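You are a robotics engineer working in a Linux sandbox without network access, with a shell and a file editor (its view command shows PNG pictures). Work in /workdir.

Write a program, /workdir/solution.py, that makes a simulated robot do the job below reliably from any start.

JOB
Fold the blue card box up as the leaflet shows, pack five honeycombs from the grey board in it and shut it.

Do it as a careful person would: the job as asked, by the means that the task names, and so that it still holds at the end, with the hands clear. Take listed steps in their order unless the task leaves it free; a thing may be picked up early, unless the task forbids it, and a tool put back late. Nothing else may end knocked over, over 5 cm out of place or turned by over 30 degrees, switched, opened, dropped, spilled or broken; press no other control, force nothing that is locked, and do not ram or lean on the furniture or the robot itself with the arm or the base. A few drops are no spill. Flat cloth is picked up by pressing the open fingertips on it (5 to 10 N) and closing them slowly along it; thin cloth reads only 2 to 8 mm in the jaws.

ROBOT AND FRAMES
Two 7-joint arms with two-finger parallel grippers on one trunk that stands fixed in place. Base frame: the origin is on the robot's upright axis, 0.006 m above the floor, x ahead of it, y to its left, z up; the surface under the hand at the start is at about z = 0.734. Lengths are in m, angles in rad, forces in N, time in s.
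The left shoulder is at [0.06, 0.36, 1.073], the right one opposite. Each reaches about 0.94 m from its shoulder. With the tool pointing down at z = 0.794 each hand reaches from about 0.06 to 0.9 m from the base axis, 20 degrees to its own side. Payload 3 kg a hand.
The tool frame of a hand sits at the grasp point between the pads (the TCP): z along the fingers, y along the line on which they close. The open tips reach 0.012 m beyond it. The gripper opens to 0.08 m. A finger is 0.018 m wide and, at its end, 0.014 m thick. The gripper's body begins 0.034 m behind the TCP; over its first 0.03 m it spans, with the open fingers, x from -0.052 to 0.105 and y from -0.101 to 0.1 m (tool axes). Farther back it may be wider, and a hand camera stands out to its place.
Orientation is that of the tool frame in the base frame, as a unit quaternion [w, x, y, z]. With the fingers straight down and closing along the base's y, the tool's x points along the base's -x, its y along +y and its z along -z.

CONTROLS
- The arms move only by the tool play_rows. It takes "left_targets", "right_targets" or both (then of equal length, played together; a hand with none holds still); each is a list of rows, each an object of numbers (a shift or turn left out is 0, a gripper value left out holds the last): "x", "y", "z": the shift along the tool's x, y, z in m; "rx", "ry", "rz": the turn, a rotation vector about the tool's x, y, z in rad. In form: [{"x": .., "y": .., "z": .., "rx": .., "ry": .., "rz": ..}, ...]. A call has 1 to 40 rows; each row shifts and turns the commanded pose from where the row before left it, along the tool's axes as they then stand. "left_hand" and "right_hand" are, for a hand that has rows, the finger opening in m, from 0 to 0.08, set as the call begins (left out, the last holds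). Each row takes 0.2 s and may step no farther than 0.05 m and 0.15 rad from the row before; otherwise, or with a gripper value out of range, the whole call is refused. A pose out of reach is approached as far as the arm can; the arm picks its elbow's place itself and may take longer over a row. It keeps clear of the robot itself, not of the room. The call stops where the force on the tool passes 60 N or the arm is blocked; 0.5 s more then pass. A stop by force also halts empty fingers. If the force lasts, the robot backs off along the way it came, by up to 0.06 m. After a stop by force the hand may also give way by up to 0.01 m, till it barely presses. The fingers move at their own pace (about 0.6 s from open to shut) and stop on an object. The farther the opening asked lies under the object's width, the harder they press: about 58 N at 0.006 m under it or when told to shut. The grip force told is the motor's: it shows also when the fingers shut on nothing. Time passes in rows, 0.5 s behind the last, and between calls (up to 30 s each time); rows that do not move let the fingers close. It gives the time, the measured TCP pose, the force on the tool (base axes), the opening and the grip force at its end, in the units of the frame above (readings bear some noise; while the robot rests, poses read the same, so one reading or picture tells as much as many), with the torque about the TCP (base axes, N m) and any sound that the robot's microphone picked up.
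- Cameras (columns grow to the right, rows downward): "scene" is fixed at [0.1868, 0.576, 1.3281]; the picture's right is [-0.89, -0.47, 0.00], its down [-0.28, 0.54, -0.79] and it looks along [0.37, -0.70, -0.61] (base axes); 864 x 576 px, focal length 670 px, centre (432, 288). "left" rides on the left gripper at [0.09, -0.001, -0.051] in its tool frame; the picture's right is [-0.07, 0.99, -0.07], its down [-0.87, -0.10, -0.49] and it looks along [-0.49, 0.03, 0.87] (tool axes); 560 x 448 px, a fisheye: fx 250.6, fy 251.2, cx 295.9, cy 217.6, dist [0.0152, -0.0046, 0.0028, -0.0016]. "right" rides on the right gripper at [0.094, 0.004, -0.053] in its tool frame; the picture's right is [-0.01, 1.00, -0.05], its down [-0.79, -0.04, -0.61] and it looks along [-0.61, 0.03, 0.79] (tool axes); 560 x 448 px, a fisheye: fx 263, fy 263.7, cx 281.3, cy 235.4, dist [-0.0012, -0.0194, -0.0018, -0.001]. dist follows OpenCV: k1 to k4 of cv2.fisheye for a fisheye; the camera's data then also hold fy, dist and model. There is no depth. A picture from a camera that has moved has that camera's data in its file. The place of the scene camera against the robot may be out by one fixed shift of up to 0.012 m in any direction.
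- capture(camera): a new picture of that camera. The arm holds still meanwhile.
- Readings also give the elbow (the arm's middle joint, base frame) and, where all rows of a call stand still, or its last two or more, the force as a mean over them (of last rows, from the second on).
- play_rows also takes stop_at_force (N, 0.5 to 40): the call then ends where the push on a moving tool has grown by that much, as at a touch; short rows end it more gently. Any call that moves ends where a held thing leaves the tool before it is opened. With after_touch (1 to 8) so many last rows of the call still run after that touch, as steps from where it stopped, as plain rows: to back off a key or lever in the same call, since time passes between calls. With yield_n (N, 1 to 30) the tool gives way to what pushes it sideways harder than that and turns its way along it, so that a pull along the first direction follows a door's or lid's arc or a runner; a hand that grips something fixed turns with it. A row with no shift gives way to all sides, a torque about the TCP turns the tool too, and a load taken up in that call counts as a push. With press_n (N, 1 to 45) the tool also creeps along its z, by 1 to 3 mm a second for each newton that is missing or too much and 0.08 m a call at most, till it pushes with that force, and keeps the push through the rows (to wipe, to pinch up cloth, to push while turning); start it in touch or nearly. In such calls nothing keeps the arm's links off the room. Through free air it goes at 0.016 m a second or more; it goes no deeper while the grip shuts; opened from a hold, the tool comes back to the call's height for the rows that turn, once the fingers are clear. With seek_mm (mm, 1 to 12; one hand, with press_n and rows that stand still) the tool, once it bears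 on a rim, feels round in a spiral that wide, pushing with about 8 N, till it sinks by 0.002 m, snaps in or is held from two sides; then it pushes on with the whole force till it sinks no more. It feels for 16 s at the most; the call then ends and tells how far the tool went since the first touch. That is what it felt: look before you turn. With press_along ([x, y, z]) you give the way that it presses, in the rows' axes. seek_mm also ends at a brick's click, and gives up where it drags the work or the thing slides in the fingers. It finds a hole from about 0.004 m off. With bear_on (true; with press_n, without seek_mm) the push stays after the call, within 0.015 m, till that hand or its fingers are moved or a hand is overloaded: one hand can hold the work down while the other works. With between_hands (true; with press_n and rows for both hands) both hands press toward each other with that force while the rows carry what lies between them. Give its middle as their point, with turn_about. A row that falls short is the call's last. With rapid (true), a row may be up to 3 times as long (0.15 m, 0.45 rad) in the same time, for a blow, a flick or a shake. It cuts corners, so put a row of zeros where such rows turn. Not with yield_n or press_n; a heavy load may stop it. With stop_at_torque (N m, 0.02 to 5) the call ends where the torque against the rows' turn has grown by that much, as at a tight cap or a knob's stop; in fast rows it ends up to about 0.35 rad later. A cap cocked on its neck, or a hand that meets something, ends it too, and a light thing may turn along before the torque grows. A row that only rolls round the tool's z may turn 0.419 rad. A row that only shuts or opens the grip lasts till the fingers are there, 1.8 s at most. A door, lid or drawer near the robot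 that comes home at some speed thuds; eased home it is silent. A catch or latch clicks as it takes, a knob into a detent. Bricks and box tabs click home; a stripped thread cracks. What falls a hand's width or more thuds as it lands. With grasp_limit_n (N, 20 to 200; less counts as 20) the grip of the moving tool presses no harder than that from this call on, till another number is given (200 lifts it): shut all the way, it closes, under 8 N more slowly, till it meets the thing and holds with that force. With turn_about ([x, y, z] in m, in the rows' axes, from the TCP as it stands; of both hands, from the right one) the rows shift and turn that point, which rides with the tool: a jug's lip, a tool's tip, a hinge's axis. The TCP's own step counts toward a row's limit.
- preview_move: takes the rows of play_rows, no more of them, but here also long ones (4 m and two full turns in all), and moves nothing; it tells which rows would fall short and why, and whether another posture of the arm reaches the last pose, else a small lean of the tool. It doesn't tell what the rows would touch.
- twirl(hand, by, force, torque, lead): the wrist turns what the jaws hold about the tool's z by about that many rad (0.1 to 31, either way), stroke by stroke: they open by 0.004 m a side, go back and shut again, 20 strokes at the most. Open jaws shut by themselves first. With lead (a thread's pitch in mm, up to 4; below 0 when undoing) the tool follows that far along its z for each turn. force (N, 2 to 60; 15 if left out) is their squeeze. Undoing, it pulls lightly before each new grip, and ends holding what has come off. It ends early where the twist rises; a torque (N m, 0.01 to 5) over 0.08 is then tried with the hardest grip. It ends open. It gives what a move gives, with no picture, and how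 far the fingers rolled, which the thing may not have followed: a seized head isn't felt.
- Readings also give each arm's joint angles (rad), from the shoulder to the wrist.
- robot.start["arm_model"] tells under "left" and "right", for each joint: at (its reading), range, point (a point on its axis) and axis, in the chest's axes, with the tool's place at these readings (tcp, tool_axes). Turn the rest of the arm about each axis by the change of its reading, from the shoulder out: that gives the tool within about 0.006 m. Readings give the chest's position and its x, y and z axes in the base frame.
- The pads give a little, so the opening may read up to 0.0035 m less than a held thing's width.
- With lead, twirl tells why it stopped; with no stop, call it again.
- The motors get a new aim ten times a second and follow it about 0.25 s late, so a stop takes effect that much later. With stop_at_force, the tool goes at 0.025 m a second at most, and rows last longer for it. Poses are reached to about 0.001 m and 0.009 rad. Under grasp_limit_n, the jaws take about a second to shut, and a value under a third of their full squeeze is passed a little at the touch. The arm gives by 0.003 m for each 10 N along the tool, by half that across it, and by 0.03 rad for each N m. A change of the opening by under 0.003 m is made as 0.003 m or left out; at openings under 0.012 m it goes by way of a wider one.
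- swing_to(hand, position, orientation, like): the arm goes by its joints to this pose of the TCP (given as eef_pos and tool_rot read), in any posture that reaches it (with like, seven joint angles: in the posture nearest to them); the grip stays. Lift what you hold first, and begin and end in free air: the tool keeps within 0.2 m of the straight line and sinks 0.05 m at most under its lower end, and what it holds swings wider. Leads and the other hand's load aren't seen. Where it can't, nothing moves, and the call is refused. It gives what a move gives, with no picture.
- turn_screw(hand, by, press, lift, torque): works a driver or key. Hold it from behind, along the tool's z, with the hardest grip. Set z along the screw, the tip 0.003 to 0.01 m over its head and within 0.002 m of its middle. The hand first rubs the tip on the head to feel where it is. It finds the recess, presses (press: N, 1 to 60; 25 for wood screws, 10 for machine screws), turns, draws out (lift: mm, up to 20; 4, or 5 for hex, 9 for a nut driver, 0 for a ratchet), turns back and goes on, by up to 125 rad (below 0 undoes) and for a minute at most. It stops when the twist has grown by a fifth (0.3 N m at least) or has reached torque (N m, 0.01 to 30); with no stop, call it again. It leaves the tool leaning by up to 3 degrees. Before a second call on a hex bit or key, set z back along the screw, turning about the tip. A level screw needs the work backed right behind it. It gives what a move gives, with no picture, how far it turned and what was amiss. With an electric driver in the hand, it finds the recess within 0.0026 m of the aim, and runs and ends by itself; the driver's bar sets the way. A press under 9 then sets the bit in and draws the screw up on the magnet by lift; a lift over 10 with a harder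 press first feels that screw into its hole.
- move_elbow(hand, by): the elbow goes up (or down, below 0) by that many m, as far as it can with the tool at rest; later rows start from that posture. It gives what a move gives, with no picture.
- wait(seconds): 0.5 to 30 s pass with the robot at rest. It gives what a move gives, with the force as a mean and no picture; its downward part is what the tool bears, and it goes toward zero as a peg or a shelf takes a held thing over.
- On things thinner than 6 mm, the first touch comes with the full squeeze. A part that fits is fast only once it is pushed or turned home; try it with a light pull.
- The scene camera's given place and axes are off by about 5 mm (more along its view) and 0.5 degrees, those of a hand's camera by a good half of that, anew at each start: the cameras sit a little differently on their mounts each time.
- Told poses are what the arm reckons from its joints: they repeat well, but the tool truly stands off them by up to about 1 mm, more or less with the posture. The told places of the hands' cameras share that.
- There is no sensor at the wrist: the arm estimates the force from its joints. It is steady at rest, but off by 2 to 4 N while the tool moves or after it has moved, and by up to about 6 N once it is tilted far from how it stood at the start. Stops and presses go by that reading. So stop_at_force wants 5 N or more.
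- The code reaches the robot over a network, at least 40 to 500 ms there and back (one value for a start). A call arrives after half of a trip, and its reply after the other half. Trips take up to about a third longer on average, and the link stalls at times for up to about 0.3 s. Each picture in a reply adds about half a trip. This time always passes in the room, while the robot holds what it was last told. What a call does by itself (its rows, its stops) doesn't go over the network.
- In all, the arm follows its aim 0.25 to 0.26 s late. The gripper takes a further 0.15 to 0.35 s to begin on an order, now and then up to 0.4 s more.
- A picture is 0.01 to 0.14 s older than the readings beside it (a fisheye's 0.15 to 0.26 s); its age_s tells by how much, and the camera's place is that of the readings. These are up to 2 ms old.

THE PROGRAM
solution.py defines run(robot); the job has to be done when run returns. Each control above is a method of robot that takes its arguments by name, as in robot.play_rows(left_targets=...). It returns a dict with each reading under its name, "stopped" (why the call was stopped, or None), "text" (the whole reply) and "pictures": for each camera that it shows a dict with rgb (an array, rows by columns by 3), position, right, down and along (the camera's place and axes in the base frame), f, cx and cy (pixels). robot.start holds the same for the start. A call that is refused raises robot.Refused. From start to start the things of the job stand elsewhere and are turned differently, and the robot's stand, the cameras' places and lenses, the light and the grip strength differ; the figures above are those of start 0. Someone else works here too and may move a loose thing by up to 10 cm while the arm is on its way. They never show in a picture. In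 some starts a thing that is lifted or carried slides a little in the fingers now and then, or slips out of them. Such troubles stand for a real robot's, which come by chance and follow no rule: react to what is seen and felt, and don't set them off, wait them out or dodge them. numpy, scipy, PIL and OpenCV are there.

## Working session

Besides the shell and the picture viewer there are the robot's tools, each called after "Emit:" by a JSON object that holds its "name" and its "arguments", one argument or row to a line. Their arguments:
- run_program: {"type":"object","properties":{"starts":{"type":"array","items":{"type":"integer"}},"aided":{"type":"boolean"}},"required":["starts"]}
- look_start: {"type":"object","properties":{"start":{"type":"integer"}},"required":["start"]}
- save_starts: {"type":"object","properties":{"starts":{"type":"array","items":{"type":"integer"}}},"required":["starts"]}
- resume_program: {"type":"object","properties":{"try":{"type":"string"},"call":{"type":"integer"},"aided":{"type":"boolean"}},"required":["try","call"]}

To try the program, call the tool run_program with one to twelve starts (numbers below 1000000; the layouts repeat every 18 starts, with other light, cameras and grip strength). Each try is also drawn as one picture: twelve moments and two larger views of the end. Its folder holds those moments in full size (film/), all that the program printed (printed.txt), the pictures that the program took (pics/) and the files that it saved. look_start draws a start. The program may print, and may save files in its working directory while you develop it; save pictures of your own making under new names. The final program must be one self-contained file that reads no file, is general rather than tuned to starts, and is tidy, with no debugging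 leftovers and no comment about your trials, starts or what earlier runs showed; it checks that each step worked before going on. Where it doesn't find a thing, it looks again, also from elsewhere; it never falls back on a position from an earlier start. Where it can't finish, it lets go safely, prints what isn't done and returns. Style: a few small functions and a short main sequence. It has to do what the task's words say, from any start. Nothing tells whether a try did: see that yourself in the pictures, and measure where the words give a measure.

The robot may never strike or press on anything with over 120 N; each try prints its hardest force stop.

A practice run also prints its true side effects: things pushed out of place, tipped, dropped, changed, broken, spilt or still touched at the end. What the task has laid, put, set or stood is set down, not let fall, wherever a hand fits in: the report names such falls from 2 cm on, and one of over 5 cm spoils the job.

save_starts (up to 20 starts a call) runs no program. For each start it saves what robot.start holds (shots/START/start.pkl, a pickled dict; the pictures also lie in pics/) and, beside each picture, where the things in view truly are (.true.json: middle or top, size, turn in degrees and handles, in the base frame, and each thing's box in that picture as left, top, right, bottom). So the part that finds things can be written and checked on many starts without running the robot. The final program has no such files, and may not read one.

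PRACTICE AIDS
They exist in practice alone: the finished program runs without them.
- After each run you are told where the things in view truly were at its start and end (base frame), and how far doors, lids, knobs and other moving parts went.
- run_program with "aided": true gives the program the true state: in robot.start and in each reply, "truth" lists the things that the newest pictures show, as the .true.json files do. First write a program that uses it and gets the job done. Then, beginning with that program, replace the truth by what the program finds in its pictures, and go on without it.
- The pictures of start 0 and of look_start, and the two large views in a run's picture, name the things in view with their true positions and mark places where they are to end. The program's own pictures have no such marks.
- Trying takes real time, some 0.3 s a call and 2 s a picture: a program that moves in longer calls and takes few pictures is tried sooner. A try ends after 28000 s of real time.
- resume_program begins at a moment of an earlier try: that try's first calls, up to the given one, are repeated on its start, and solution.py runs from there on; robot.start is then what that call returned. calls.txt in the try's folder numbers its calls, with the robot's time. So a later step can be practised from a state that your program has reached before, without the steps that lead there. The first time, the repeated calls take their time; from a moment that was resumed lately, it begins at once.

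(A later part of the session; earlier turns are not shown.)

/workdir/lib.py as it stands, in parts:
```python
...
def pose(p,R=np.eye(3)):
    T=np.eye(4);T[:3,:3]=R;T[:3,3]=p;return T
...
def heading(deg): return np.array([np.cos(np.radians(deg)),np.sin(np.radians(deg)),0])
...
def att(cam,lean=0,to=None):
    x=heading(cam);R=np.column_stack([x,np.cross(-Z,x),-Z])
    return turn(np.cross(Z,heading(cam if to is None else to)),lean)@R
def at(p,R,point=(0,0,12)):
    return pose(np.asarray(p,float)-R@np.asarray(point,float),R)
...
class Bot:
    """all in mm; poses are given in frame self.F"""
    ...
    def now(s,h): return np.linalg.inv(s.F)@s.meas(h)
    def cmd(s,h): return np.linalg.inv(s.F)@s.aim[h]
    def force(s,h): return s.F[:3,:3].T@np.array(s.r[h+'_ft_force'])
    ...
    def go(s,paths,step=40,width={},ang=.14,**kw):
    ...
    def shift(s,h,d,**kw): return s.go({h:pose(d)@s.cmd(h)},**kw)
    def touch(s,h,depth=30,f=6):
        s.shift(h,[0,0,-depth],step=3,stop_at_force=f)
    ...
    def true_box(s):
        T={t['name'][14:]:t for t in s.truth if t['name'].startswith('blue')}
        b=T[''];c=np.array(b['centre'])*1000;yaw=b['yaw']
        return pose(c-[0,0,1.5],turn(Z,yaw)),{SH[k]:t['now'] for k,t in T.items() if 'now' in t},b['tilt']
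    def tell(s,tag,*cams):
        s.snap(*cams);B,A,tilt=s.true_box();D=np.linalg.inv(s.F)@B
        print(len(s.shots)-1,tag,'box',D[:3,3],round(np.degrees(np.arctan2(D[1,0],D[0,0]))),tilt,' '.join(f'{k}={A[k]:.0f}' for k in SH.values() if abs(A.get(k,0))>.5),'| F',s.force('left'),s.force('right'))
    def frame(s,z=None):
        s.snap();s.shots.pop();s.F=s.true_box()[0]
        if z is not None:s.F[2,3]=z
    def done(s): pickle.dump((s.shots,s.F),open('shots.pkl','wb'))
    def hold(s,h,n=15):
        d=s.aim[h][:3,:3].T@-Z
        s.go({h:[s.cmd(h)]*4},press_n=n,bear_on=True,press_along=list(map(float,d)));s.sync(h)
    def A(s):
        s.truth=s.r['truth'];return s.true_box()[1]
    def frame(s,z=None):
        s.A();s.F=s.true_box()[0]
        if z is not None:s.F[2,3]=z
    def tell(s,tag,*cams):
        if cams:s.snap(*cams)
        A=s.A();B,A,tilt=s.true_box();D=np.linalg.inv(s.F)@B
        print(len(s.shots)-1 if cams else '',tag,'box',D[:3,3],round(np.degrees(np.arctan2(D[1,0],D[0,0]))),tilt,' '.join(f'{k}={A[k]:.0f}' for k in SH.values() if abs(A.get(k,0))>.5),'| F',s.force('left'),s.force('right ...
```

```bash
cd /workdir; cat > solution.py <<'E'
import sys;sys.path.insert(0,'/workdir')
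from lib import *
def run(robot):
    b=Bot(robot);b.frame()
    b.F[2,3]+=b.now('left')[2,3]-12
    RR=att(0,18)
    b.go({'right':[at([55,0,15],RR),at([35,0,12],RR)]});b.touch('right');b.hold('right',25)
    P=(-9,0,12)
    def arc(a,r=41): return at([-81.5-r*np.cos(np.radians(a)),0,min(r*np.sin(np.radians(a)),30)],att(180,np.interp(a,[0,15,60,90],[-8,-8,8,18])),P)
    b.go({'left':[pose([-10,0,10])@arc(0),pose([-10,0,0])@arc(0),arc(0)]},step=4)
    last=0
    for a in (10,20,30,40,50,60,75,90):
        b.go({'left':[arc(x) for x in np.linspace(last,a,4)[1:]]},step=3);last=a;b.tell(a);print((b.now('left')@[-9,0,12,1])[:3],(b.cmd('left')@[-9,0,12,1])[:3])
    RL=att(180,18)
    b.go({'left':at([-135,0,30],RL,P)},step=6);b.tell('free')
    for u in (-75,-65,-55):
        b.go({'left':at([u,0,28],RL,P)},step=6);b.tell(u)
        b.go({'left':at([-135,0,28],RL,P)},step=6);b.tell('free')
    b.r=robot.wait(seconds=10);b.tell('later')
    b.done()
E
```

```text
(no output)
```

Emit:
{"name": "resume_program", "arguments": {
  "try": "004_start17",
  "call": 6,
  "aided": true
}}

```text
start 17: the program ran to its end; ended at 58 s after 20 calls; force stops 0; side effects: cake box is still touched; picture: runs/007_start17/film.png
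truly, at the start (base frame, m): blue card box middle [0.546, 0.086, 0.743], turned -101.0 degrees; honeycomb middle [0.446, -0.258, 0.768], turned -116.0 degrees; blue card box inside top [0.547, 0.085, 0.744], turned -101.0 degrees; honeycomb middle [0.572, -0.174, 0.768], turned 22.0 degrees; honeycomb middle [0.502, -0.131, 0.768], turned 139.0 degrees; honeycomb middle [0.412, -0.213, 0.768], turned -94.0 degrees; honeycomb middle [0.495, -0.211, 0.768], turned -136.0 degrees; blue card box left back ear middle [0.662, 0.17, 0.743], turned to 0.0 degrees (shut 90.0, open 0.0); blue card box left side middle [0.565, 0.188, 0.743], turned to 0.0 degrees (shut 90.0, open 0.0); blue card box back wall middle [0.643, 0.067, 0.743], turned to -0.0 degrees (shut 90.0, open 0.0); blue card box left lid wing middle [0.756, 0.142, 0.743], turned to 0.0 degrees (shut 90.0, open 0.0); blue card box left front ear middle [0.465, 0.207, 0.743], turned to -0.0 degrees (shut 90.0, open 0.0); blue card box lid middle [0.736, 0.05, 0.743], turned to 0.0 degrees (shut 90.0, open 0.0); blue card box front wall middle [0.448, 0.104, 0.743], turned to -0.0 degrees (shut 90.0, open 0.0); blue card box right back ear middle [0.623, -0.035, 0.743], turned to 0.0 degrees (shut 90.0, open 0.0); blue card box right side middle [0.526, -0.017, 0.743], turned to 0.0 degrees (shut 90.0, open 0.0)
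truly, at the end (base frame, m): blue card box middle [0.547, 0.087, 0.743], turned -100.0 degrees; blue card box inside top [0.549, 0.087, 0.744], turned -100.0 degrees; blue card box left side middle [0.566, 0.19, 0.743], turned to 0.0 degrees (shut 90.0, open 0.0); blue card box right side middle [0.529, -0.015, 0.743], turned to 0.0 degrees (shut 90.0, open 0.0); blue card box front wall middle [0.45, 0.105, 0.743], turned to 0.0 degrees (shut 90.0, open 0.0); blue card box back wall middle [0.645, 0.069, 0.743], turned to 0.0 degrees (shut 90.0, open 0.0); blue card box left back ear middle [0.663, 0.172, 0.743], turned to 0.0 degrees (shut 90.0, open 0.0); blue card box left front ear middle [0.466, 0.208, 0.743], turned to 0.0 degrees (shut 90.0, open 0.0); blue card box right back ear middle [0.626, -0.033, 0.743], turned to 0.0 degrees (shut 90.0, open 0.0); blue card box right front ear middle [0.429, 0.003, 0.743], turned to -0.0 degrees (shut 90.0, open 0.0); blue card box wall top middle [0.424, 0.11, 0.743], turned to -0.0 degrees (shut 90.0, open 0.0); blue card box inner wall middle [0.399, 0.114, 0.743], turned to -0.0 degrees (shut 90.0, open 0.0); blue card box lid middle [0.737, 0.052, 0.743], turned to -0.0 degrees (shut 90.0, open 0.0); blue card box left lid wing middle [0.757, 0.144, 0.743], turned to 0.0 degrees (shut 90.0, open 0.0); blue card box right lid wing middle [0.723, -0.041, 0.743], turned to 0.0 degrees (shut 90.0, open 0.0); grey board middle [0.492, -0.193, 0.75], turned -54.0 degrees
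truly, parts that move: blue card box left back ear turns from 90 (shut) to 0 (open) degrees: 0 at the start, 0 to 0 on the way, 0 at the end; blue card box left side turns from 90 (shut) to 0 (open) degrees: 0 at the start, 0 to 8.3 on the way, 0 at the end; blue card box back wall turns from 90 (shut) to 0 (open) degrees: -0 at the start, -0 to -0 on the way, 0 at the end; blue card box left lid wing turns from 90 (shut) to 0 (open) degrees: 0 at the start, 0 to 0 on the way, 0 at the end; blue card box left front ear turns from 90 (shut) to 0 (open) degrees: -0 at the start, -0 to -0 on the way, 0 at the end; blue card box lid turns from 90 (shut) to 0 (open) degrees: 0 at the start, 0 to 0 on the way, -0 at the end; blue card box front wall turns from 90 (shut) to 0 (open) degrees: -0 at the start, -0 to -0 on the way, 0 at the end; blue card box right back ear turns from 90 (shut) to 0 (open) degrees: 0 at the start, 0 to 0 on the way, 0 at the end
 10 box [ 0.   0.  -0.2] 0 0 LS=8 | F [-9.2  3.9 -1.5] [ 6.3 -7.7 24.5]
[-125.9    0.2    6.7] [-121.9   -0.     7.1]
 20 box [ 0.   0.  -0.2] 0 0  | F [-0.2  2.1  0.5] [ 5.1 -7.7 23.8]
[-119.8    0.3   14.6] [-120.   -0.   14.]
 30 box [ 0.   0.  -0.2] 0 0  | F [-1.3  2.3  0.3] [ 8.3 -6.9 24.5]
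[-116.8   -0.1   20.9] [-117.    -0.    20.5]
 40 box [ 0.   0.  -0.2] 0 0  | F [-1.1  3.4  0.5] [ 6.5 -6.6 23.4]
[-112.9    0.3   26.8] [-112.9   -0.    26.4]
 50 box [ 0.   0.  -0.2] 0 0  | F [-0.8  2.8  1.2] [ 7.7 -6.9 24.7]
[-107.5    0.3   31. ] [-107.9    0.    30. ]
 60 box [ 0.   0.  -0.2] 0 0  | F [-0.7  1.9  1.1] [ 6.9 -6.4 24.2]
[-102.     0.1   30.9] [-102.   -0.   30.]
 75 box [ 0.   0.  -0.2] 0 0  | F [-0.5  0.4 -0.1] [ 7.  -6.4 24.2]
[-91.9   0.3  30.6] [-92.1   0.   30. ]
 90 box [ 0.   0.  -0.2] 0 0  | F [-1.   0.3 -0.5] [ 7.  -6.6 24.5]
[-81.9   0.3  30.6] [-81.5  -0.   30. ]
 free box [-0.2  1.  -0.2] 0 0  | F [ 0.2  2.7 -1.6] [ 6.6 -6.2 24.2]
 -75 box [-1.2  0.8 -0.2] 1 0  | F [ 0.   2.  -2.6] [ 6.2 -5.9 24.1]
 free box [-1.2  0.8 -0.2] 1 0  | F [ 0.4  0.8 -1.2] [ 6.4 -5.6 23.9]
 -65 box [-1.2  0.8 -0.2] 1 0  | F [ 0.4  1.5 -1.9] [ 5.4 -5.9 25.2]
 free box [-1.2  0.8 -0.2] 1 0  | F [ 0.3  0.9 -2.6] [ 5.8 -5.4 25.3]
 -55 box [-1.2  0.8 -0.2] 1 0  | F [-1.2  0.5 -1.6] [ 5.3 -5.4 25.3]
 free box [-1.2  0.8 -0.2] 1 0  | F [-1.   0.8 -1.1] [ 4.8 -4.8 24.4]
 later box [-1.2  0.8 -0.2] 1 0  | F [-1.   0.7 -1.1] [ 4.3 -4.4 24.5]
```

```bash
cd /workdir; cat > solution.py <<'E'
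import sys;sys.path.insert(0,'/workdir')
from lib import *
def run(robot):
    b=Bot(robot);b.frame()
    b.F[2,3]+=b.now('left')[2,3]-12
    RR=att(0,18)
    b.go({'right':[at([55,0,15],RR),at([35,0,12],RR)]});b.touch('right');b.hold('right',25)
    for name,cam,P,w,lean in (('back',180,(-9,0,12),0,-10),('outer',270,(0,-14,12),0,0),('pad',270,(0,40,12),80,3)):
        R=att(cam,lean,180)
        b.go({'left':[at([-135,0,25],R,P),at([-135,0,25],R,P),at([-135,0,5],R,P)]},width={'left':w})
        b.touch('left');p=(b.now('left')@np.r_[P,1])[:3];z=p[2];out=[]
        def arc(a,r=41): return at([-81.5-r*np.cos(np.radians(a)),0,z+r*np.sin(np.radians(a))],R,P)
        b.go({'left':arc(0)},step=2)
        print(name)
        for a in (5,9,12,14,16,18,21,25,30):
            b.go({'left':arc(a)},step=1.5);A=b.A()['LS'];p=(b.now('left')@np.r_[P,1])[:3]-[-81.5,0,1.5];c,s=heading(A)[:2]
            print(' ',a,A,np.array([-p[0]*c+p[2]*s,p[0]*s+p[2]*c]),b.force('left'),b.true_box()[2])
            if A<1.5:break
        b.go({'left':[pose([-15,0,0])@b.cmd('left'),at([-140,0,25],R,P)]},step=10);print(b.A()['LS'])
    b.done()
E
```

```text
(no output)
```

Emit:
{"name": "resume_program", "arguments": {
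  "try": "004_start17",
  "call": 6,
  "aided": true
}}

```text
start 17: the program ran to its end; ended at 57 s after 40 calls; force stops 0; side effects: cake box is still touched; picture: runs/008_start17/film.png
truly, at the start (base frame, m): blue card box middle [0.546, 0.086, 0.743], turned -101.0 degrees; honeycomb middle [0.446, -0.258, 0.768], turned -116.0 degrees; blue card box inside top [0.547, 0.085, 0.744], turned -101.0 degrees; honeycomb middle [0.572, -0.174, 0.768], turned 22.0 degrees; honeycomb middle [0.502, -0.131, 0.768], turned 139.0 degrees; honeycomb middle [0.412, -0.213, 0.768], turned -94.0 degrees; honeycomb middle [0.495, -0.211, 0.768], turned -136.0 degrees; blue card box left back ear middle [0.662, 0.17, 0.743], turned to 0.0 degrees (shut 90.0, open 0.0); blue card box left side middle [0.565, 0.188, 0.743], turned to 0.0 degrees (shut 90.0, open 0.0); blue card box back wall middle [0.643, 0.067, 0.743], turned to -0.0 degrees (shut 90.0, open 0.0); blue card box left lid wing middle [0.756, 0.142, 0.743], turned to 0.0 degrees (shut 90.0, open 0.0); blue card box left front ear middle [0.465, 0.207, 0.743], turned to -0.0 degrees (shut 90.0, open 0.0); blue card box lid middle [0.736, 0.05, 0.743], turned to 0.0 degrees (shut 90.0, open 0.0); blue card box front wall middle [0.448, 0.104, 0.743], turned to -0.0 degrees (shut 90.0, open 0.0); blue card box right back ear middle [0.623, -0.035, 0.743], turned to 0.0 degrees (shut 90.0, open 0.0); blue card box right side middle [0.526, -0.017, 0.743], turned to 0.0 degrees (shut 90.0, open 0.0)
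truly, at the end (base frame, m): blue card box middle [0.548, 0.085, 0.743], turned -100.0 degrees; blue card box inside top [0.549, 0.085, 0.744], turned -100.0 degrees; honeycomb middle [0.572, -0.174, 0.768], turned 22.0 degrees; honeycomb middle [0.502, -0.131, 0.768], turned 139.0 degrees; blue card box left side middle [0.567, 0.188, 0.745], turned to 6.9 degrees (shut 90.0, open 0.0); blue card box right side middle [0.529, -0.017, 0.743], turned to 0.0 degrees (shut 90.0, open 0.0); blue card box left back ear middle [0.664, 0.17, 0.745], turned to 0.0 degrees (shut 90.0, open 0.0); blue card box left front ear middle [0.466, 0.206, 0.745], turned to 0.0 degrees (shut 90.0, open 0.0); blue card box front wall middle [0.45, 0.103, 0.743], turned to 0.0 degrees (shut 90.0, open 0.0); blue card box back wall middle [0.645, 0.068, 0.743], turned to 0.0 degrees (shut 90.0, open 0.0); blue card box right back ear middle [0.626, -0.035, 0.743], turned to 0.0 degrees (shut 90.0, open 0.0); blue card box right front ear middle [0.429, 0.002, 0.743], turned to 0.0 degrees (shut 90.0, open 0.0); blue card box wall top middle [0.425, 0.108, 0.743], turned to -0.0 degrees (shut 90.0, open 0.0); blue card box inner wall middle [0.4, 0.113, 0.743], turned to -0.0 degrees (shut 90.0, open 0.0); blue card box lid middle [0.738, 0.051, 0.743], turned to -0.0 degrees (shut 90.0, open 0.0); blue card box left lid wing middle [0.758, 0.143, 0.743], turned to 0.0 degrees (shut 90.0, open 0.0)
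truly, parts that move: blue card box left back ear turns from 90 (shut) to 0 (open) degrees: 0 at the start, 0 to 0 on the way, 0 at the end; blue card box left side turns from 90 (shut) to 0 (open) degrees: 0 at the start, 0 to 26 on the way, 6.9 at the end; blue card box back wall turns from 90 (shut) to 0 (open) degrees: -0 at the start, -0 to -0 on the way, 0 at the end; blue card box left lid wing turns from 90 (shut) to 0 (open) degrees: 0 at the start, 0 to 0 on the way, 0 at the end; blue card box left front ear turns from 90 (shut) to 0 (open) degrees: -0 at the start, -0 to -0 on the way, 0 at the end; blue card box lid turns from 90 (shut) to 0 (open) degrees: 0 at the start, 0 to 0 on the way, -0 at the end; blue card box front wall turns from 90 (shut) to 0 (open) degrees: -0 at the start, -0 to -0 on the way, 0 at the end; blue card box right back ear turns from 90 (shut) to 0 (open) degrees: 0 at the start, 0 to 0 on the way, 0 at the end
back
  5 4.2 [45.3 -1.7] [-10.4   4.4   0.4] 0
  9 6.7 [45.4 -1.8] [-10.5   4.5  -0.7] 0
  12 10.0 [45.2 -2. ] [-10.1   5.4  -1.6] 0
  14 10.4 [45.1 -2. ] [-10.4   5.5  -1.6] 0
  16 12.7 [45.2 -1.8] [-10.3   5.4  -1.9] 0
  18 13.5 [45.2 -1.8] [-11.2   3.7  -1.5] 0
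  21 -0.0 [39.1 12.8] [-1.1  0.9  0. ] 0
0.0
outer
  5 4.0 [44.5 -1.5] [-10.2   0.6  -0.6] 0
  9 6.5 [44.2 -1.7] [-9.6  1.4 -2.2] 0
  12 9.8 [44.2 -1.5] [-9.9  2.3 -2.6] 0
  14 11.9 [44.1 -1.8] [-10.6   4.4  -2.6] 0
  16 13.7 [44.1 -1.8] [-11.1   5.2  -3.4] 0
  18 15.3 [44.  -1.4] [-11.    4.9  -3.9] 0
  21 17.6 [44.2 -1.5] [-11.    4.8  -3.9] 0
  25 21.5 [44.2 -1.7] [-11.4   2.2  -3.7] 0
  30 26.0 [44.1 -1.5] [-11.6   1.8  -2.7] 0
6.9
pad
  5 6.9 [49.  -6.8] [-20.3   2.2  -4.3] 0
  9 6.9 [48.6 -5.5] [-20.2   2.7 -10. ] 0
  12 6.9 [49.3 -4.4] [-20.4   2.9 -10.9] 0
  14 6.9 [48.6 -2.8] [-21.4   3.3 -10.6] 0
  16 6.9 [48.6 -1.3] [-22.1   2.9 -11.1] 0
  18 6.9 [48.8 -0.2] [-21.9   2.6 -11.8] 0
  21 6.9 [49.   1.6] [-21.6   2.8 -12.3] 0
  25 6.9 [48.6  3.7] [-23.5   3.3 -13. ] 0
  30 6.9 [48.7  7.3] [-24.6   3.2 -14.1] 0
6.9
```

```bash
cd /workdir; cat > solution.py <<'E'
import sys;sys.path.insert(0,'/workdir')
from lib import *
def run(robot):
    b=Bot(robot);b.frame()
    b.F[2,3]+=b.now('left')[2,3]-12
    RR=att(0,18)
    b.go({'right':[at([55,0,15],RR),at([35,0,12],RR)]});b.touch('right');b.hold('right',30)
    P=(0,-14,12)
    def arc(a,r=41): return at([-81.5-r*np.cos(np.radians(a)),0,r*np.sin(np.radians(a))],att(270,np.interp(a,[10,60],[0,15]),180),P)
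    b.go({'left':pose([-10,0,10])@arc(0)})
    b.go({'left':[pose([-10,0,0])@arc(0),arc(0)]},step=3)
    last=0
    for a in (20,40,55,70):
        b.go({'left':[arc(x) for x in np.linspace(last,a,5)[1:]]},step=4);last=a;b.tell(a);print((b.now('left')@np.r_[P,1])[:3],(b.cmd('left')@np.r_[P,1])[:3])
    b.shift('left',[-35,0,0],step=6);b.tell('free')
    RL=att(180,18);P=(-9,0,12)
    b.go({'left':at([-135,0,30],RL,P)});
    for u in (-100,-83,-73,-63,-55):
        b.go({'left':at([u,0,30],RL,P)},step=6);b.tell(u);print((b.now('left')@np.r_[P,1])[:3])
        b.go({'left':at([-125,0,30],RL,P)},step=10);b.tell('free')
    b.r=robot.wait(seconds=20);b.tell('later')
    b.done()
E
```

```text
(no output)
```

Emit:
{"name": "resume_program", "arguments": {
  "try": "004_start17",
  "call": 6,
  "aided": true
}}

```text
start 17: the program ran to its end; ended at 70 s after 22 calls; force stops 0; side effects: cake box is still touched; picture: runs/009_start17/film.png
truly, at the start (base frame, m): blue card box middle [0.546, 0.086, 0.743], turned -101.0 degrees; honeycomb middle [0.446, -0.258, 0.768], turned -116.0 degrees; blue card box inside top [0.547, 0.085, 0.744], turned -101.0 degrees; honeycomb middle [0.572, -0.174, 0.768], turned 22.0 degrees; honeycomb middle [0.502, -0.131, 0.768], turned 139.0 degrees; honeycomb middle [0.412, -0.213, 0.768], turned -94.0 degrees; honeycomb middle [0.495, -0.211, 0.768], turned -136.0 degrees; blue card box left back ear middle [0.662, 0.17, 0.743], turned to 0.0 degrees (shut 90.0, open 0.0); blue card box left side middle [0.565, 0.188, 0.743], turned to 0.0 degrees (shut 90.0, open 0.0); blue card box back wall middle [0.643, 0.067, 0.743], turned to -0.0 degrees (shut 90.0, open 0.0); blue card box left lid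 wing middle [0.756, 0.142, 0.743], turned to 0.0 degrees (shut 90.0, open 0.0); blue card box left front ear middle [0.465, 0.207, 0.743], turned to -0.0 degrees (shut 90.0, open 0.0); blue card box lid middle [0.736, 0.05, 0.743], turned to 0.0 degrees (shut 90.0, open 0.0); blue card box front wall middle [0.448, 0.104, 0.743], turned to -0.0 degrees (shut 90.0, open 0.0); blue card box right back ear middle [0.623, -0.035, 0.743], turned to 0.0 degrees (shut 90.0, open 0.0); blue card box right side middle [0.526, -0.017, 0.743], turned to 0.0 degrees (shut 90.0, open 0.0)
truly, at the end (base frame, m): blue card box middle [0.548, 0.088, 0.743], turned -100.0 degrees; blue card box inside top [0.55, 0.087, 0.744], turned -100.0 degrees; blue card box left side middle [0.566, 0.187, 0.753], turned to 28.1 degrees (shut 90.0, open 0.0); blue card box right side middle [0.529, -0.015, 0.743], turned to 0.0 degrees (shut 90.0, open 0.0); blue card box front wall middle [0.45, 0.105, 0.743], turned to 0.0 degrees (shut 90.0, open 0.0); blue card box left back ear middle [0.663, 0.17, 0.753], turned to 0.0 degrees (shut 90.0, open 0.0); blue card box back wall middle [0.646, 0.07, 0.743], turned to 0.0 degrees (shut 90.0, open 0.0); blue card box left front ear middle [0.466, 0.205, 0.753], turned to 0.0 degrees (shut 90.0, open 0.0); blue card box right back ear middle [0.626, -0.032, 0.743], turned to 0.0 degrees (shut 90.0, open 0.0); blue card box right front ear middle [0.429, 0.003, 0.743], turned to -0.0 degrees (shut 90.0, open 0.0); blue card box wall top middle [0.425, 0.11, 0.743], turned to -0.0 degrees (shut 90.0, open 0.0); blue card box inner wall middle [0.4, 0.114, 0.743], turned to -0.0 degrees (shut 90.0, open 0.0); blue card box lid middle [0.738,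 0.053, 0.743], turned to -0.0 degrees (shut 90.0, open 0.0); blue card box left lid wing middle [0.758, 0.145, 0.743], turned to 0.0 degrees (shut 90.0, open 0.0); blue card box right lid wing middle [0.724, -0.04, 0.743], turned to 0.0 degrees (shut 90.0, open 0.0); grey board middle [0.492, -0.193, 0.75], turned -54.0 degrees
truly, parts that move: blue card box left back ear turns from 90 (shut) to 0 (open) degrees: 0 at the start, 0 to 0 on the way, 0 at the end; blue card box left side turns from 90 (shut) to 0 (open) degrees: 0 at the start, 0 to 65.1 on the way, 28.1 at the end; blue card box back wall turns from 90 (shut) to 0 (open) degrees: -0 at the start, -0 to -0 on the way, 0 at the end; blue card box left lid wing turns from 90 (shut) to 0 (open) degrees: 0 at the start, 0 to 0 on the way, 0 at the end; blue card box left front ear turns from 90 (shut) to 0 (open) degrees: -0 at the start, -0 to -0 on the way, 0 at the end; blue card box lid turns from 90 (shut) to 0 (open) degrees: 0 at the start, 0 to 0 on the way, -0 at the end; blue card box front wall turns from 90 (shut) to 0 (open) degrees: -0 at the start, -0 to -0 on the way, 0 at the end; blue card box right back ear turns from 90 (shut) to 0 (open) degrees: 0 at the start, 0 to 0 on the way, 0 at the end
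 20 box [ 0.   0.  -0.2] 0 0 LS=16 | F [-8.4  3.5 -4.2] [ 9.4 -8.4 30.2]
[-123.9    0.1   12.1] [-120.    0.   14.]
 40 box [ 0.   0.  -0.2] 0 0 LS=36 | F [-9.6  2.3  0.8] [ 9.8 -8.4 30.6]
[-116.9   -0.    26.4] [-112.9   -0.    26.4]
 55 box [ 0.   0.  -0.2] 0 0 LS=51 | F [-9.3  0.7  3. ] [ 9.9 -8.8 31.1]
[-108.6    0.3   35.6] [-105.    -0.    33.6]
 70 box [ 0.   0.  -0.2] 0 0 LS=65 | F [-7.6  0.1  4.9] [ 9.3 -8.2 30.5]
[-99.6   0.3  41.3] [-95.5   0.   38.5]
 free box [ 0.   0.  -0.2] 0 0 LS=30 | F [ 0.5  0.5 -0.1] [ 9.3 -8.2 30.6]
 -100 box [-0.2  1.  -0.2] 0 0 LS=30 | F [-1.4  1.5 -0.1] [ 8.2 -7.7 30.2]
[-99.9  -0.2  29.8]
 free box [-1.2  0.8 -0.2] 1 0 LS=29 | F [-0.1  1.8 -2. ] [ 8.4 -7.7 30.6]
 -83 box [-1.2  0.8 -0.2] 1 0 LS=29 | F [-0.6 -0.4 -0.8] [ 7.7 -7.8 30.3]
[-82.7  -0.   29.5]
 free box [-1.2  0.8 -0.2] 1 0 LS=28 | F [ 0.2  1.  -1.6] [ 8.  -7.  29.6]
 -73 box [-1.2  0.8 -0.2] 1 0 LS=28 | F [ 0.3  1.8 -1.4] [ 7.1 -7.2 29.5]
[-73.8  -0.3  29.1]
 free box [-1.2  0.8 -0.2] 1 0 LS=28 | F [-2.1  0.9 -2.3] [ 7.6 -7.  30.1]
 -63 box [-1.2  0.8 -0.2] 1 0 LS=28 | F [ 1.   1.4 -3. ] [ 6.6 -6.9 29.3]
[-63.    0.   30.8]
 free box [-1.2  0.8 -0.2] 1 0 LS=28 | F [ 0.3  1.5 -1.4] [ 8.  -7.2 30.6]
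 -55 box [-1.2  0.8 -0.2] 1 0 LS=28 | F [-2.2  1.  -1.4] [ 5.9 -6.5 29.1]
[-55.1   0.1  30.1]
 free box [-1.2  0.8 -0.2] 1 0 LS=28 | F [ 0.7 -0.1 -2.2] [ 6.8 -6.2 29.4]
 later box [-2.3  1.6 -0.2] 1 0 LS=28 | F [ 0.7 -0.1 -2.4] [ 4.6 -5.  28.4]
```

```bash
cd /workdir; sed -n 1,3p runs/009_start17/calls.txt; tail -1 runs/009_start17/calls.txt; cat > solution.py <<'E'
import sys;sys.path.insert(0,'/workdir')
from lib import *
def run(robot):
    b=Bot(robot);b.frame()
    b.F[2,3]+=b.now('left')[2,3]-12
    RR=att(0,18)
    b.go({'right':[at([55,0,15],RR),at([45,0,12],RR)]});b.touch('right');b.hold('right',30)
    P=(0,-14,12)
    def arc(a,r=41): return at([-81.5-r*np.cos(np.radians(a)),0,r*np.sin(np.radians(a))],att(270,np.interp(a,[10,60,90],[0,15,22]),180),P)
    b.go({'left':pose([-10,0,10])@arc(0)})
    b.go({'left':[pose([-10,0,0])@arc(0),arc(0)]},step=3)
    b.go({'left':[arc(x,np.interp(x,[50,90],[41,36])) for x in range(5,91,5)]},step=5);b.tell(90);print((b.now('left')@np.r_[P,1])[:3],(b.cmd('left')@np.r_[P,1])[:3])
    b.shift('left',[-45,0,0],step=8);b.tell('free')
    RL=att(180,18);P=(-9,0,12)
    b.go({'left':at([-135,0,25],RL,P)});
    for u,z,t in ((-73,28,0),(-63,28,0),(-63,28,15),(-55,26,0),(-48,18,0),(-44,10,0)):
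        b.go({'left':[at([-85,0,30],RL,P),at([u,0,z],RL,P)]},step=6);b.tell(u);print((b.now('left')@np.r_[P,1])[:3])
        if t:b.r=robot.wait(seconds=t)
        b.go({'left':[at([-85,0,30],RL,P),at([-120,0,28],RL,P)]},step=10);b.tell('free')
    b.r=robot.wait(seconds=30);b.tell('later')
    b.done()
E
```

```text
1 0.1 s capture
2 3.2 s play_rows
3 4.5 s play_rows
28 69.5 s wait
```

Emit:
{"name": "resume_program", "arguments": {
  "try": "004_start17",
  "call": 6,
  "aided": true
}}

```text
start 17: the program ran to its end; ended at 104 s after 22 calls; force stops 0; side effects: cake box is still touched; picture: runs/010_start17/film.png
truly, at the start (base frame, m): blue card box middle [0.546, 0.086, 0.743], turned -101.0 degrees; honeycomb middle [0.446, -0.258, 0.768], turned -116.0 degrees; blue card box inside top [0.547, 0.085, 0.744], turned -101.0 degrees; honeycomb middle [0.572, -0.174, 0.768], turned 22.0 degrees; honeycomb middle [0.502, -0.131, 0.768], turned 139.0 degrees; honeycomb middle [0.412, -0.213, 0.768], turned -94.0 degrees; honeycomb middle [0.495, -0.211, 0.768], turned -136.0 degrees; blue card box left back ear middle [0.662, 0.17, 0.743], turned to 0.0 degrees (shut 90.0, open 0.0); blue card box left side middle [0.565, 0.188, 0.743], turned to 0.0 degrees (shut 90.0, open 0.0); blue card box back wall middle [0.643, 0.067, 0.743], turned to -0.0 degrees (shut 90.0, open 0.0); blue card box left lid wing middle [0.756, 0.142, 0.743], turned to 0.0 degrees (shut 90.0, open 0.0); blue card box left front ear middle [0.465, 0.207, 0.743], turned to -0.0 degrees (shut 90.0, open 0.0); blue card box lid middle [0.736, 0.05, 0.743], turned to 0.0 degrees (shut 90.0, open 0.0); blue card box front wall middle [0.448, 0.104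, 0.743], turned to -0.0 degrees (shut 90.0, open 0.0); blue card box right back ear middle [0.623, -0.035, 0.743], turned to 0.0 degrees (shut 90.0, open 0.0); blue card box right side middle [0.526, -0.017, 0.743], turned to 0.0 degrees (shut 90.0, open 0.0)
truly, at the end (base frame, m): blue card box middle [0.548, 0.086, 0.743], turned -100.0 degrees; blue card box inside top [0.55, 0.085, 0.744], turned -100.0 degrees; blue card box left side middle [0.564, 0.169, 0.765], turned to 83.2 degrees (shut 90.0, open 0.0); blue card box right side middle [0.529, -0.017, 0.743], turned to 0.1 degrees (shut 90.0, open 0.0); blue card box left back ear middle [0.661, 0.158, 0.764], turned to -16.2 degrees (shut 90.0, open 0.0); blue card box left front ear middle [0.466, 0.195, 0.764], turned to -16.1 degrees (shut 90.0, open 0.0); blue card box front wall middle [0.451, 0.104, 0.743], turned to 0.1 degrees (shut 90.0, open 0.0); blue card box back wall middle [0.646, 0.068, 0.743], turned to 0.0 degrees (shut 90.0, open 0.0); blue card box right back ear middle [0.626, -0.034, 0.743], turned to 0.1 degrees (shut 90.0, open 0.0); blue card box right front ear middle [0.429, 0.002, 0.743], turned to -0.0 degrees (shut 90.0, open 0.0); blue card box wall top middle [0.425, 0.109, 0.743], turned to -0.0 degrees (shut 90.0, open 0.0); blue card box inner wall middle [0.4, 0.113, 0.743], turned to -0.0 degrees (shut 90.0, open 0.0); blue card box lid middle [0.738, 0.051, 0.743], turned to -0.1 degrees (shut 90.0, open 0.0); blue card box right lid wing middle [0.724, -0.042, 0.743], turned to 0.0 degrees (shut 90.0, open 0.0); blue card box left lid wing middle [0.758, 0.143, 0.743], turned to 0.0 degrees (shut 90.0, open 0.0); grey board middle [0.492, -0.193, 0.75], turned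 -54.0 degrees
truly, parts that move: blue card box left back ear turns from 90 (shut) to 0 (open) degrees: 0 at the start, -30.1 to 0 on the way, -16.2 at the end; blue card box left side turns from 90 (shut) to 0 (open) degrees: 0 at the start, 0 to 148.2 on the way, 83.2 at the end; blue card box back wall turns from 90 (shut) to 0 (open) degrees: -0 at the start, -0 to 0.1 on the way, 0 at the end; blue card box left lid wing turns from 90 (shut) to 0 (open) degrees: 0 at the start, 0 to 0 on the way, 0 at the end; blue card box left front ear turns from 90 (shut) to 0 (open) degrees: -0 at the start, -30.1 to -0 on the way, -16.1 at the end; blue card box lid turns from 90 (shut) to 0 (open) degrees: 0 at the start, -0.1 to 0 on the way, -0.1 at the end; blue card box front wall turns from 90 (shut) to 0 (open) degrees: -0 at the start, -0 to 0.1 on the way, 0.1 at the end; blue card box right back ear turns from 90 (shut) to 0 (open) degrees: 0 at the start, 0 to 0.1 on the way, 0.1 at the end
 90 box [ 0.   0.  -0.2] 0 0 LS=88 | F [-4.8  1.2  3.1] [ 8.1 -7.1 29.7]
[-83.2   0.7  37.5] [-81.5  -0.   36. ]
 free box [ 0.   0.  -0.2] 0 0 LS=42 | F [ 1.2  1.2 -0.4] [ 8.4 -6.8 30.2]
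 -73 box [ 0.   0.  -0.2] 1 0 LS=108 | F [-5.7  1.2  0.8] [ 7.4 -6.4 29.5]
[-74.4   0.6  28.2]
 free box [ 0.   0.  -0.2] 1 0 LS=53 | F [ 0.1  2.1 -2.9] [ 7.5 -6.3 29.9]
 -63 box [ 0.   0.  -0.2] 1 0 LS=126 | F [-6.9  1.5 -2.1] [ 7.2 -6.1 29.6]
[-65.    0.1  26.9]
 free box [-0.2  1.  -0.2] 1 0 LS=63 | F [ 0.3  2.9 -1.1] [ 7.4 -5.9 29.7]
 -63 box [-0.2  1.  -0.2] 1 0 LS=126 | F [-9.3  1.6 -4. ] [ 6.7 -5.8 29.6]
[-64.6  -0.1  27.2]
 free box [-1.2  0.8 -0.2] 1 0 LS=75 | F [-0.6  0.1 -1.5] [ 6.3 -5.2 29.4]
 -55 box [-1.2  0.8 -0.2] 1 0 LS=136 LBE=-3 LFE=-3 | F [-13.5   1.   -0.5] [ 5.2 -4.1 27.8]
[-60.    0.1  24.4]
 free box [-1.2  0.8 -0.2] 1 0 LS=77 LBE=-1 LFE=-1 | F [0.3 1.8 0.5] [ 6.4 -4.3 28.9]
 -48 box [-0.2  1.  -0.2] 0 0 LS=143 LBE=-16 LFE=-16 | F [-30.8  -4.2   4.3] [ 7.  -4.2 28.7]
[-61.1   1.1  18.1]
 free box [-0.2  1.  -0.2] 0 0 LS=80 LBE=-6 LFE=-6 | F [-0.4  1.2 -0.9] [ 7.3 -4.3 29.1]
 -44 box [ 0.6  2.2 -0.2] 0 0 LS=148 LBE=-30 LFE=-30 | F [-39.6  -7.   12.1] [ 8.7 -3.5 28.9]
[-60.7   1.5  14.5]
 free box [ 0.6  2.2 -0.2] 0 0 LS=83 LBE=-16 LFE=-16 | F [-0.1  1.5 -1.3] [ 8.1 -3.5 28.9]
 later box [-0.4  2.  -0.2] 1 0 LS=83 LBE=-16 LFE=-16 | F [-0.1  1.5 -1.2] [ 3.9 -1.8 29.4]
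```

```bash
cd /workdir; sed -n 12,22p runs/010_start17/calls.txt | tr '\n' ';'; cat > solution.py <<'E'
import sys,time;sys.path.insert(0,'/workdir')
from lib import *
def run(robot):
    b=Bot(robot);b.frame();t0=time.time()
    RL=att(180,18);P=(-9,0,12)
    for u,z,t in ((-63,28,3),(-63,28,6),(-63,28,12),(-63,28,30),(-63,28,60)):
        b.go({'left':[at([-85,0,30],RL,P),at([u,0,z],RL,P)]},step=10);a=b.A()['LS']
        for i in range(0,t,30):b.r=robot.wait(seconds=min(t,30))
        b.go({'left':[at([-85,0,30],RL,P),at([-110,0,28],RL,P)]},step=10);print(t,a,b.A()['LS'],time.time()-t0)
    b.go({'left':at([-110,110,22],RL,P)})
    for u,v in ((-83,110),(-70,108),(-60,100),(-52,85)):
        b.go({'left':at([u,v+14,22],RL,P)},step=6);b.tell((u,v))
    b.go({'left':at([-110,130,22],RL,P)},step=10);b.tell('free')
    b.done()
E
```

```text
12 22.3 s play_rows;13 24.0 s play_rows;14 27.2 s play_rows;15 30.2 s play_rows;16 31.9 s play_rows;17 34.5 s play_rows;18 36.6 s play_rows;19 39.2 s play_rows;20 54.7 s wait;21 56.8 s play_rows;22 59.8 s play_rows;
```

Emit:
{"name": "resume_program", "arguments": {
  "try": "010_start17",
  "call": 18,
  "aided": true
}}

```text
start 17: the program ran to its end; ended at 177 s after 22 calls; force stops 0; side effects: cake box is still touched; picture: runs/011_start17/film.png
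truly, at the start (base frame, m): blue card box middle [0.546, 0.086, 0.743], turned -101.0 degrees; honeycomb middle [0.446, -0.258, 0.768], turned -116.0 degrees; blue card box inside top [0.547, 0.085, 0.744], turned -101.0 degrees; honeycomb middle [0.572, -0.174, 0.768], turned 22.0 degrees; honeycomb middle [0.502, -0.131, 0.768], turned 139.0 degrees; honeycomb middle [0.412, -0.213, 0.768], turned -94.0 degrees; honeycomb middle [0.495, -0.211, 0.768], turned -136.0 degrees; blue card box left back ear middle [0.662, 0.17, 0.743], turned to 0.0 degrees (shut 90.0, open 0.0); blue card box left side middle [0.565, 0.188, 0.743], turned to 0.0 degrees (shut 90.0, open 0.0); blue card box back wall middle [0.643, 0.067, 0.743], turned to -0.0 degrees (shut 90.0, open 0.0); blue card box left lid wing middle [0.756, 0.142, 0.743], turned to 0.0 degrees (shut 90.0, open 0.0); blue card box left front ear middle [0.465, 0.207, 0.743], turned to -0.0 degrees (shut 90.0, open 0.0); blue card box lid middle [0.736, 0.05, 0.743], turned to 0.0 degrees (shut 90.0, open 0.0); blue card box front wall middle [0.448, 0.104, 0.743], turned to -0.0 degrees (shut 90.0, open 0.0); blue card box right back ear middle [0.623, -0.035, 0.743], turned to 0.0 degrees (shut 90.0, open 0.0); blue card box right side middle [0.526, -0.017, 0.743], turned to 0.0 degrees (shut 90.0, open 0.0)
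truly, at the end (base frame, m): blue card box middle [0.548, 0.087, 0.743], turned -100.0 degrees; honeycomb middle [0.446, -0.258, 0.768], turned -116.0 degrees; blue card box inside top [0.55, 0.087, 0.744], turned -100.0 degrees; blue card box right side middle [0.53, -0.016, 0.743], turned to 0.0 degrees (shut 90.0, open 0.0); blue card box left back ear middle [0.653, 0.141, 0.768], turned to 39.0 degrees (shut 90.0, open 0.0); blue card box left lid wing middle [0.758, 0.144, 0.743], turned to -0.0 degrees (shut 90.0, open 0.0); blue card box front wall middle [0.451, 0.105, 0.743], turned to 0.0 degrees (shut 90.0, open 0.0); blue card box back wall middle [0.646, 0.069, 0.743], turned to 0.0 degrees (shut 90.0, open 0.0); blue card box right back ear middle [0.627, -0.033, 0.743], turned to 0.0 degrees (shut 90.0, open 0.0); blue card box right front ear middle [0.429, 0.003, 0.743], turned to -0.0 degrees (shut 90.0, open 0.0); blue card box left side middle [0.564, 0.173, 0.765], turned to 75.5 degrees (shut 90.0, open 0.0); blue card box wall top middle [0.425, 0.109, 0.743], turned to -0.0 degrees (shut 90.0, open 0.0); blue card box lid middle [0.738, 0.052, 0.743], turned to -0.0 degrees (shut 90.0, open 0.0); blue card box inner wall middle [0.4, 0.114, 0.743], turned to -0.0 degrees (shut 90.0, open 0.0); blue card box left front ear middle [0.464, 0.191, 0.765], turned to 0.0 degrees (shut 90.0, open 0.0); blue card box lid flap middle [0.826, 0.036, 0.743], turned to -0.0 degrees (shut 90.0, open 0.0)
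truly, parts that move: blue card box left back ear turns from 90 (shut) to 0 (open) degrees: 0 at the start, 0 to 81.2 on the way, 39 at the end; blue card box left side turns from 90 (shut) to 0 (open) degrees: 0 at the start, 0 to 127.2 on the way, 75.5 at the end; blue card box back wall turns from 90 (shut) to 0 (open) degrees: -0 at the start, -0 to -0 on the way, 0 at the end; blue card box left lid wing turns from 90 (shut) to 0 (open) degrees: 0 at the start, 0 to 0 on the way, -0 at the end; blue card box left front ear turns from 90 (shut) to 0 (open) degrees: -0 at the start, -0 to -0 on the way, 0 at the end; blue card box lid turns from 90 (shut) to 0 (open) degrees: 0 at the start, 0 to 0 on the way, -0 at the end; blue card box front wall turns from 90 (shut) to 0 (open) degrees: -0 at the start, -0 to -0 on the way, 0 at the end; blue card box right back ear turns from 90 (shut) to 0 (open) degrees: 0 at the start, 0 to 0 on the way, 0 at the end
3 125.6 71.5 10.829489946365356
6 125.4 73.8 25.414711236953735
12 126.2 74.7 48.015652656555176
30 125.4 74.7 98.38974738121033
60 127.2 75.4 194.15028858184814
 (-83, 110) box [-1.2  0.8  0. ] 0 0 LS=75 LBE=8 | F [-0.9 -0.2 -0.7] [ 4.7 -1.9 29.5]
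 (-70, 108) box [-1.2  0.8  0. ] 0 0 LS=80 LBE=26 | F [-2.1 -0.2 -1.6] [ 4.8 -1.9 29.5]
 (-60, 100) box [-1.2  0.8  0. ] 0 0 LS=83 LBE=46 | F [-2.1  3.1 -0.9] [ 4.7 -1.9 29.4]
 (-52, 85) box [-1.2  0.8  0. ] 0 0 LS=85 LBE=81 | F [-0.8  3.1  0.2] [ 4.1 -1.5 28.8]
 free box [-1.2  0.8  0. ] 0 0 LS=76 LBE=39 | F [ 0.4 -0.3 -1. ] [ 5.  -1.9 29.7]
```

```bash
cd /workdir; cat > solution.py <<'E'
import sys;sys.path.insert(0,'/workdir')
from lib import *
def run(robot):
    b=Bot(robot);b.frame()
    RR=att(0,18);P=(0,-14,12)
    def arc(a,r=41): return at([-81.5-r*np.cos(np.radians(a)),0,r*np.sin(np.radians(a))],att(270,np.interp(a,[10,60,90],[0,15,22]),180),P)
    b.go({'left':pose([-30,0,100])@arc(0),'right':at([50,0,100],att(0,10))},width={'left':0,'right':0})
    b.go({'left':pose([-15,0,12])@arc(0),'right':at([35,0,14],att(0,10))})
    b.touch('right');b.hold('right',30);b.touch('left')
    b.F[2,3]+=b.now('left')[2,3]-12
    b.go({'left':[pose([-10,0,0])@arc(0),arc(0)]},step=3)
    b.go({'left':[arc(x) for x in range(5,66,5)]},step=5);o=[b.A()['LS'],b.force('left')]
    b.shift('left',[-40,0,0],step=10);o+=[b.A()['LS']]
    RL=att(180,18);P=(-9,0,12)
    b.go({'left':at([-135,0,35],RL,P)});
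    for t in (0,10):
        b.go({'left':[at([-130,0,14],RL,P),at([-115,0,14],RL,P),at([-85,0,32],RL,P),at([-63,0,28],RL,P)]},step=8);o+=[b.A()['LS'],b.force('left')]
        if t:b.r=robot.wait(seconds=t)
        b.go({'left':[at([-85,0,30],RL,P),at([-120,0,28],RL,P)]},step=10);o+=[b.A()['LS']]
    print(*o)
E
```

```text
(no output)
```

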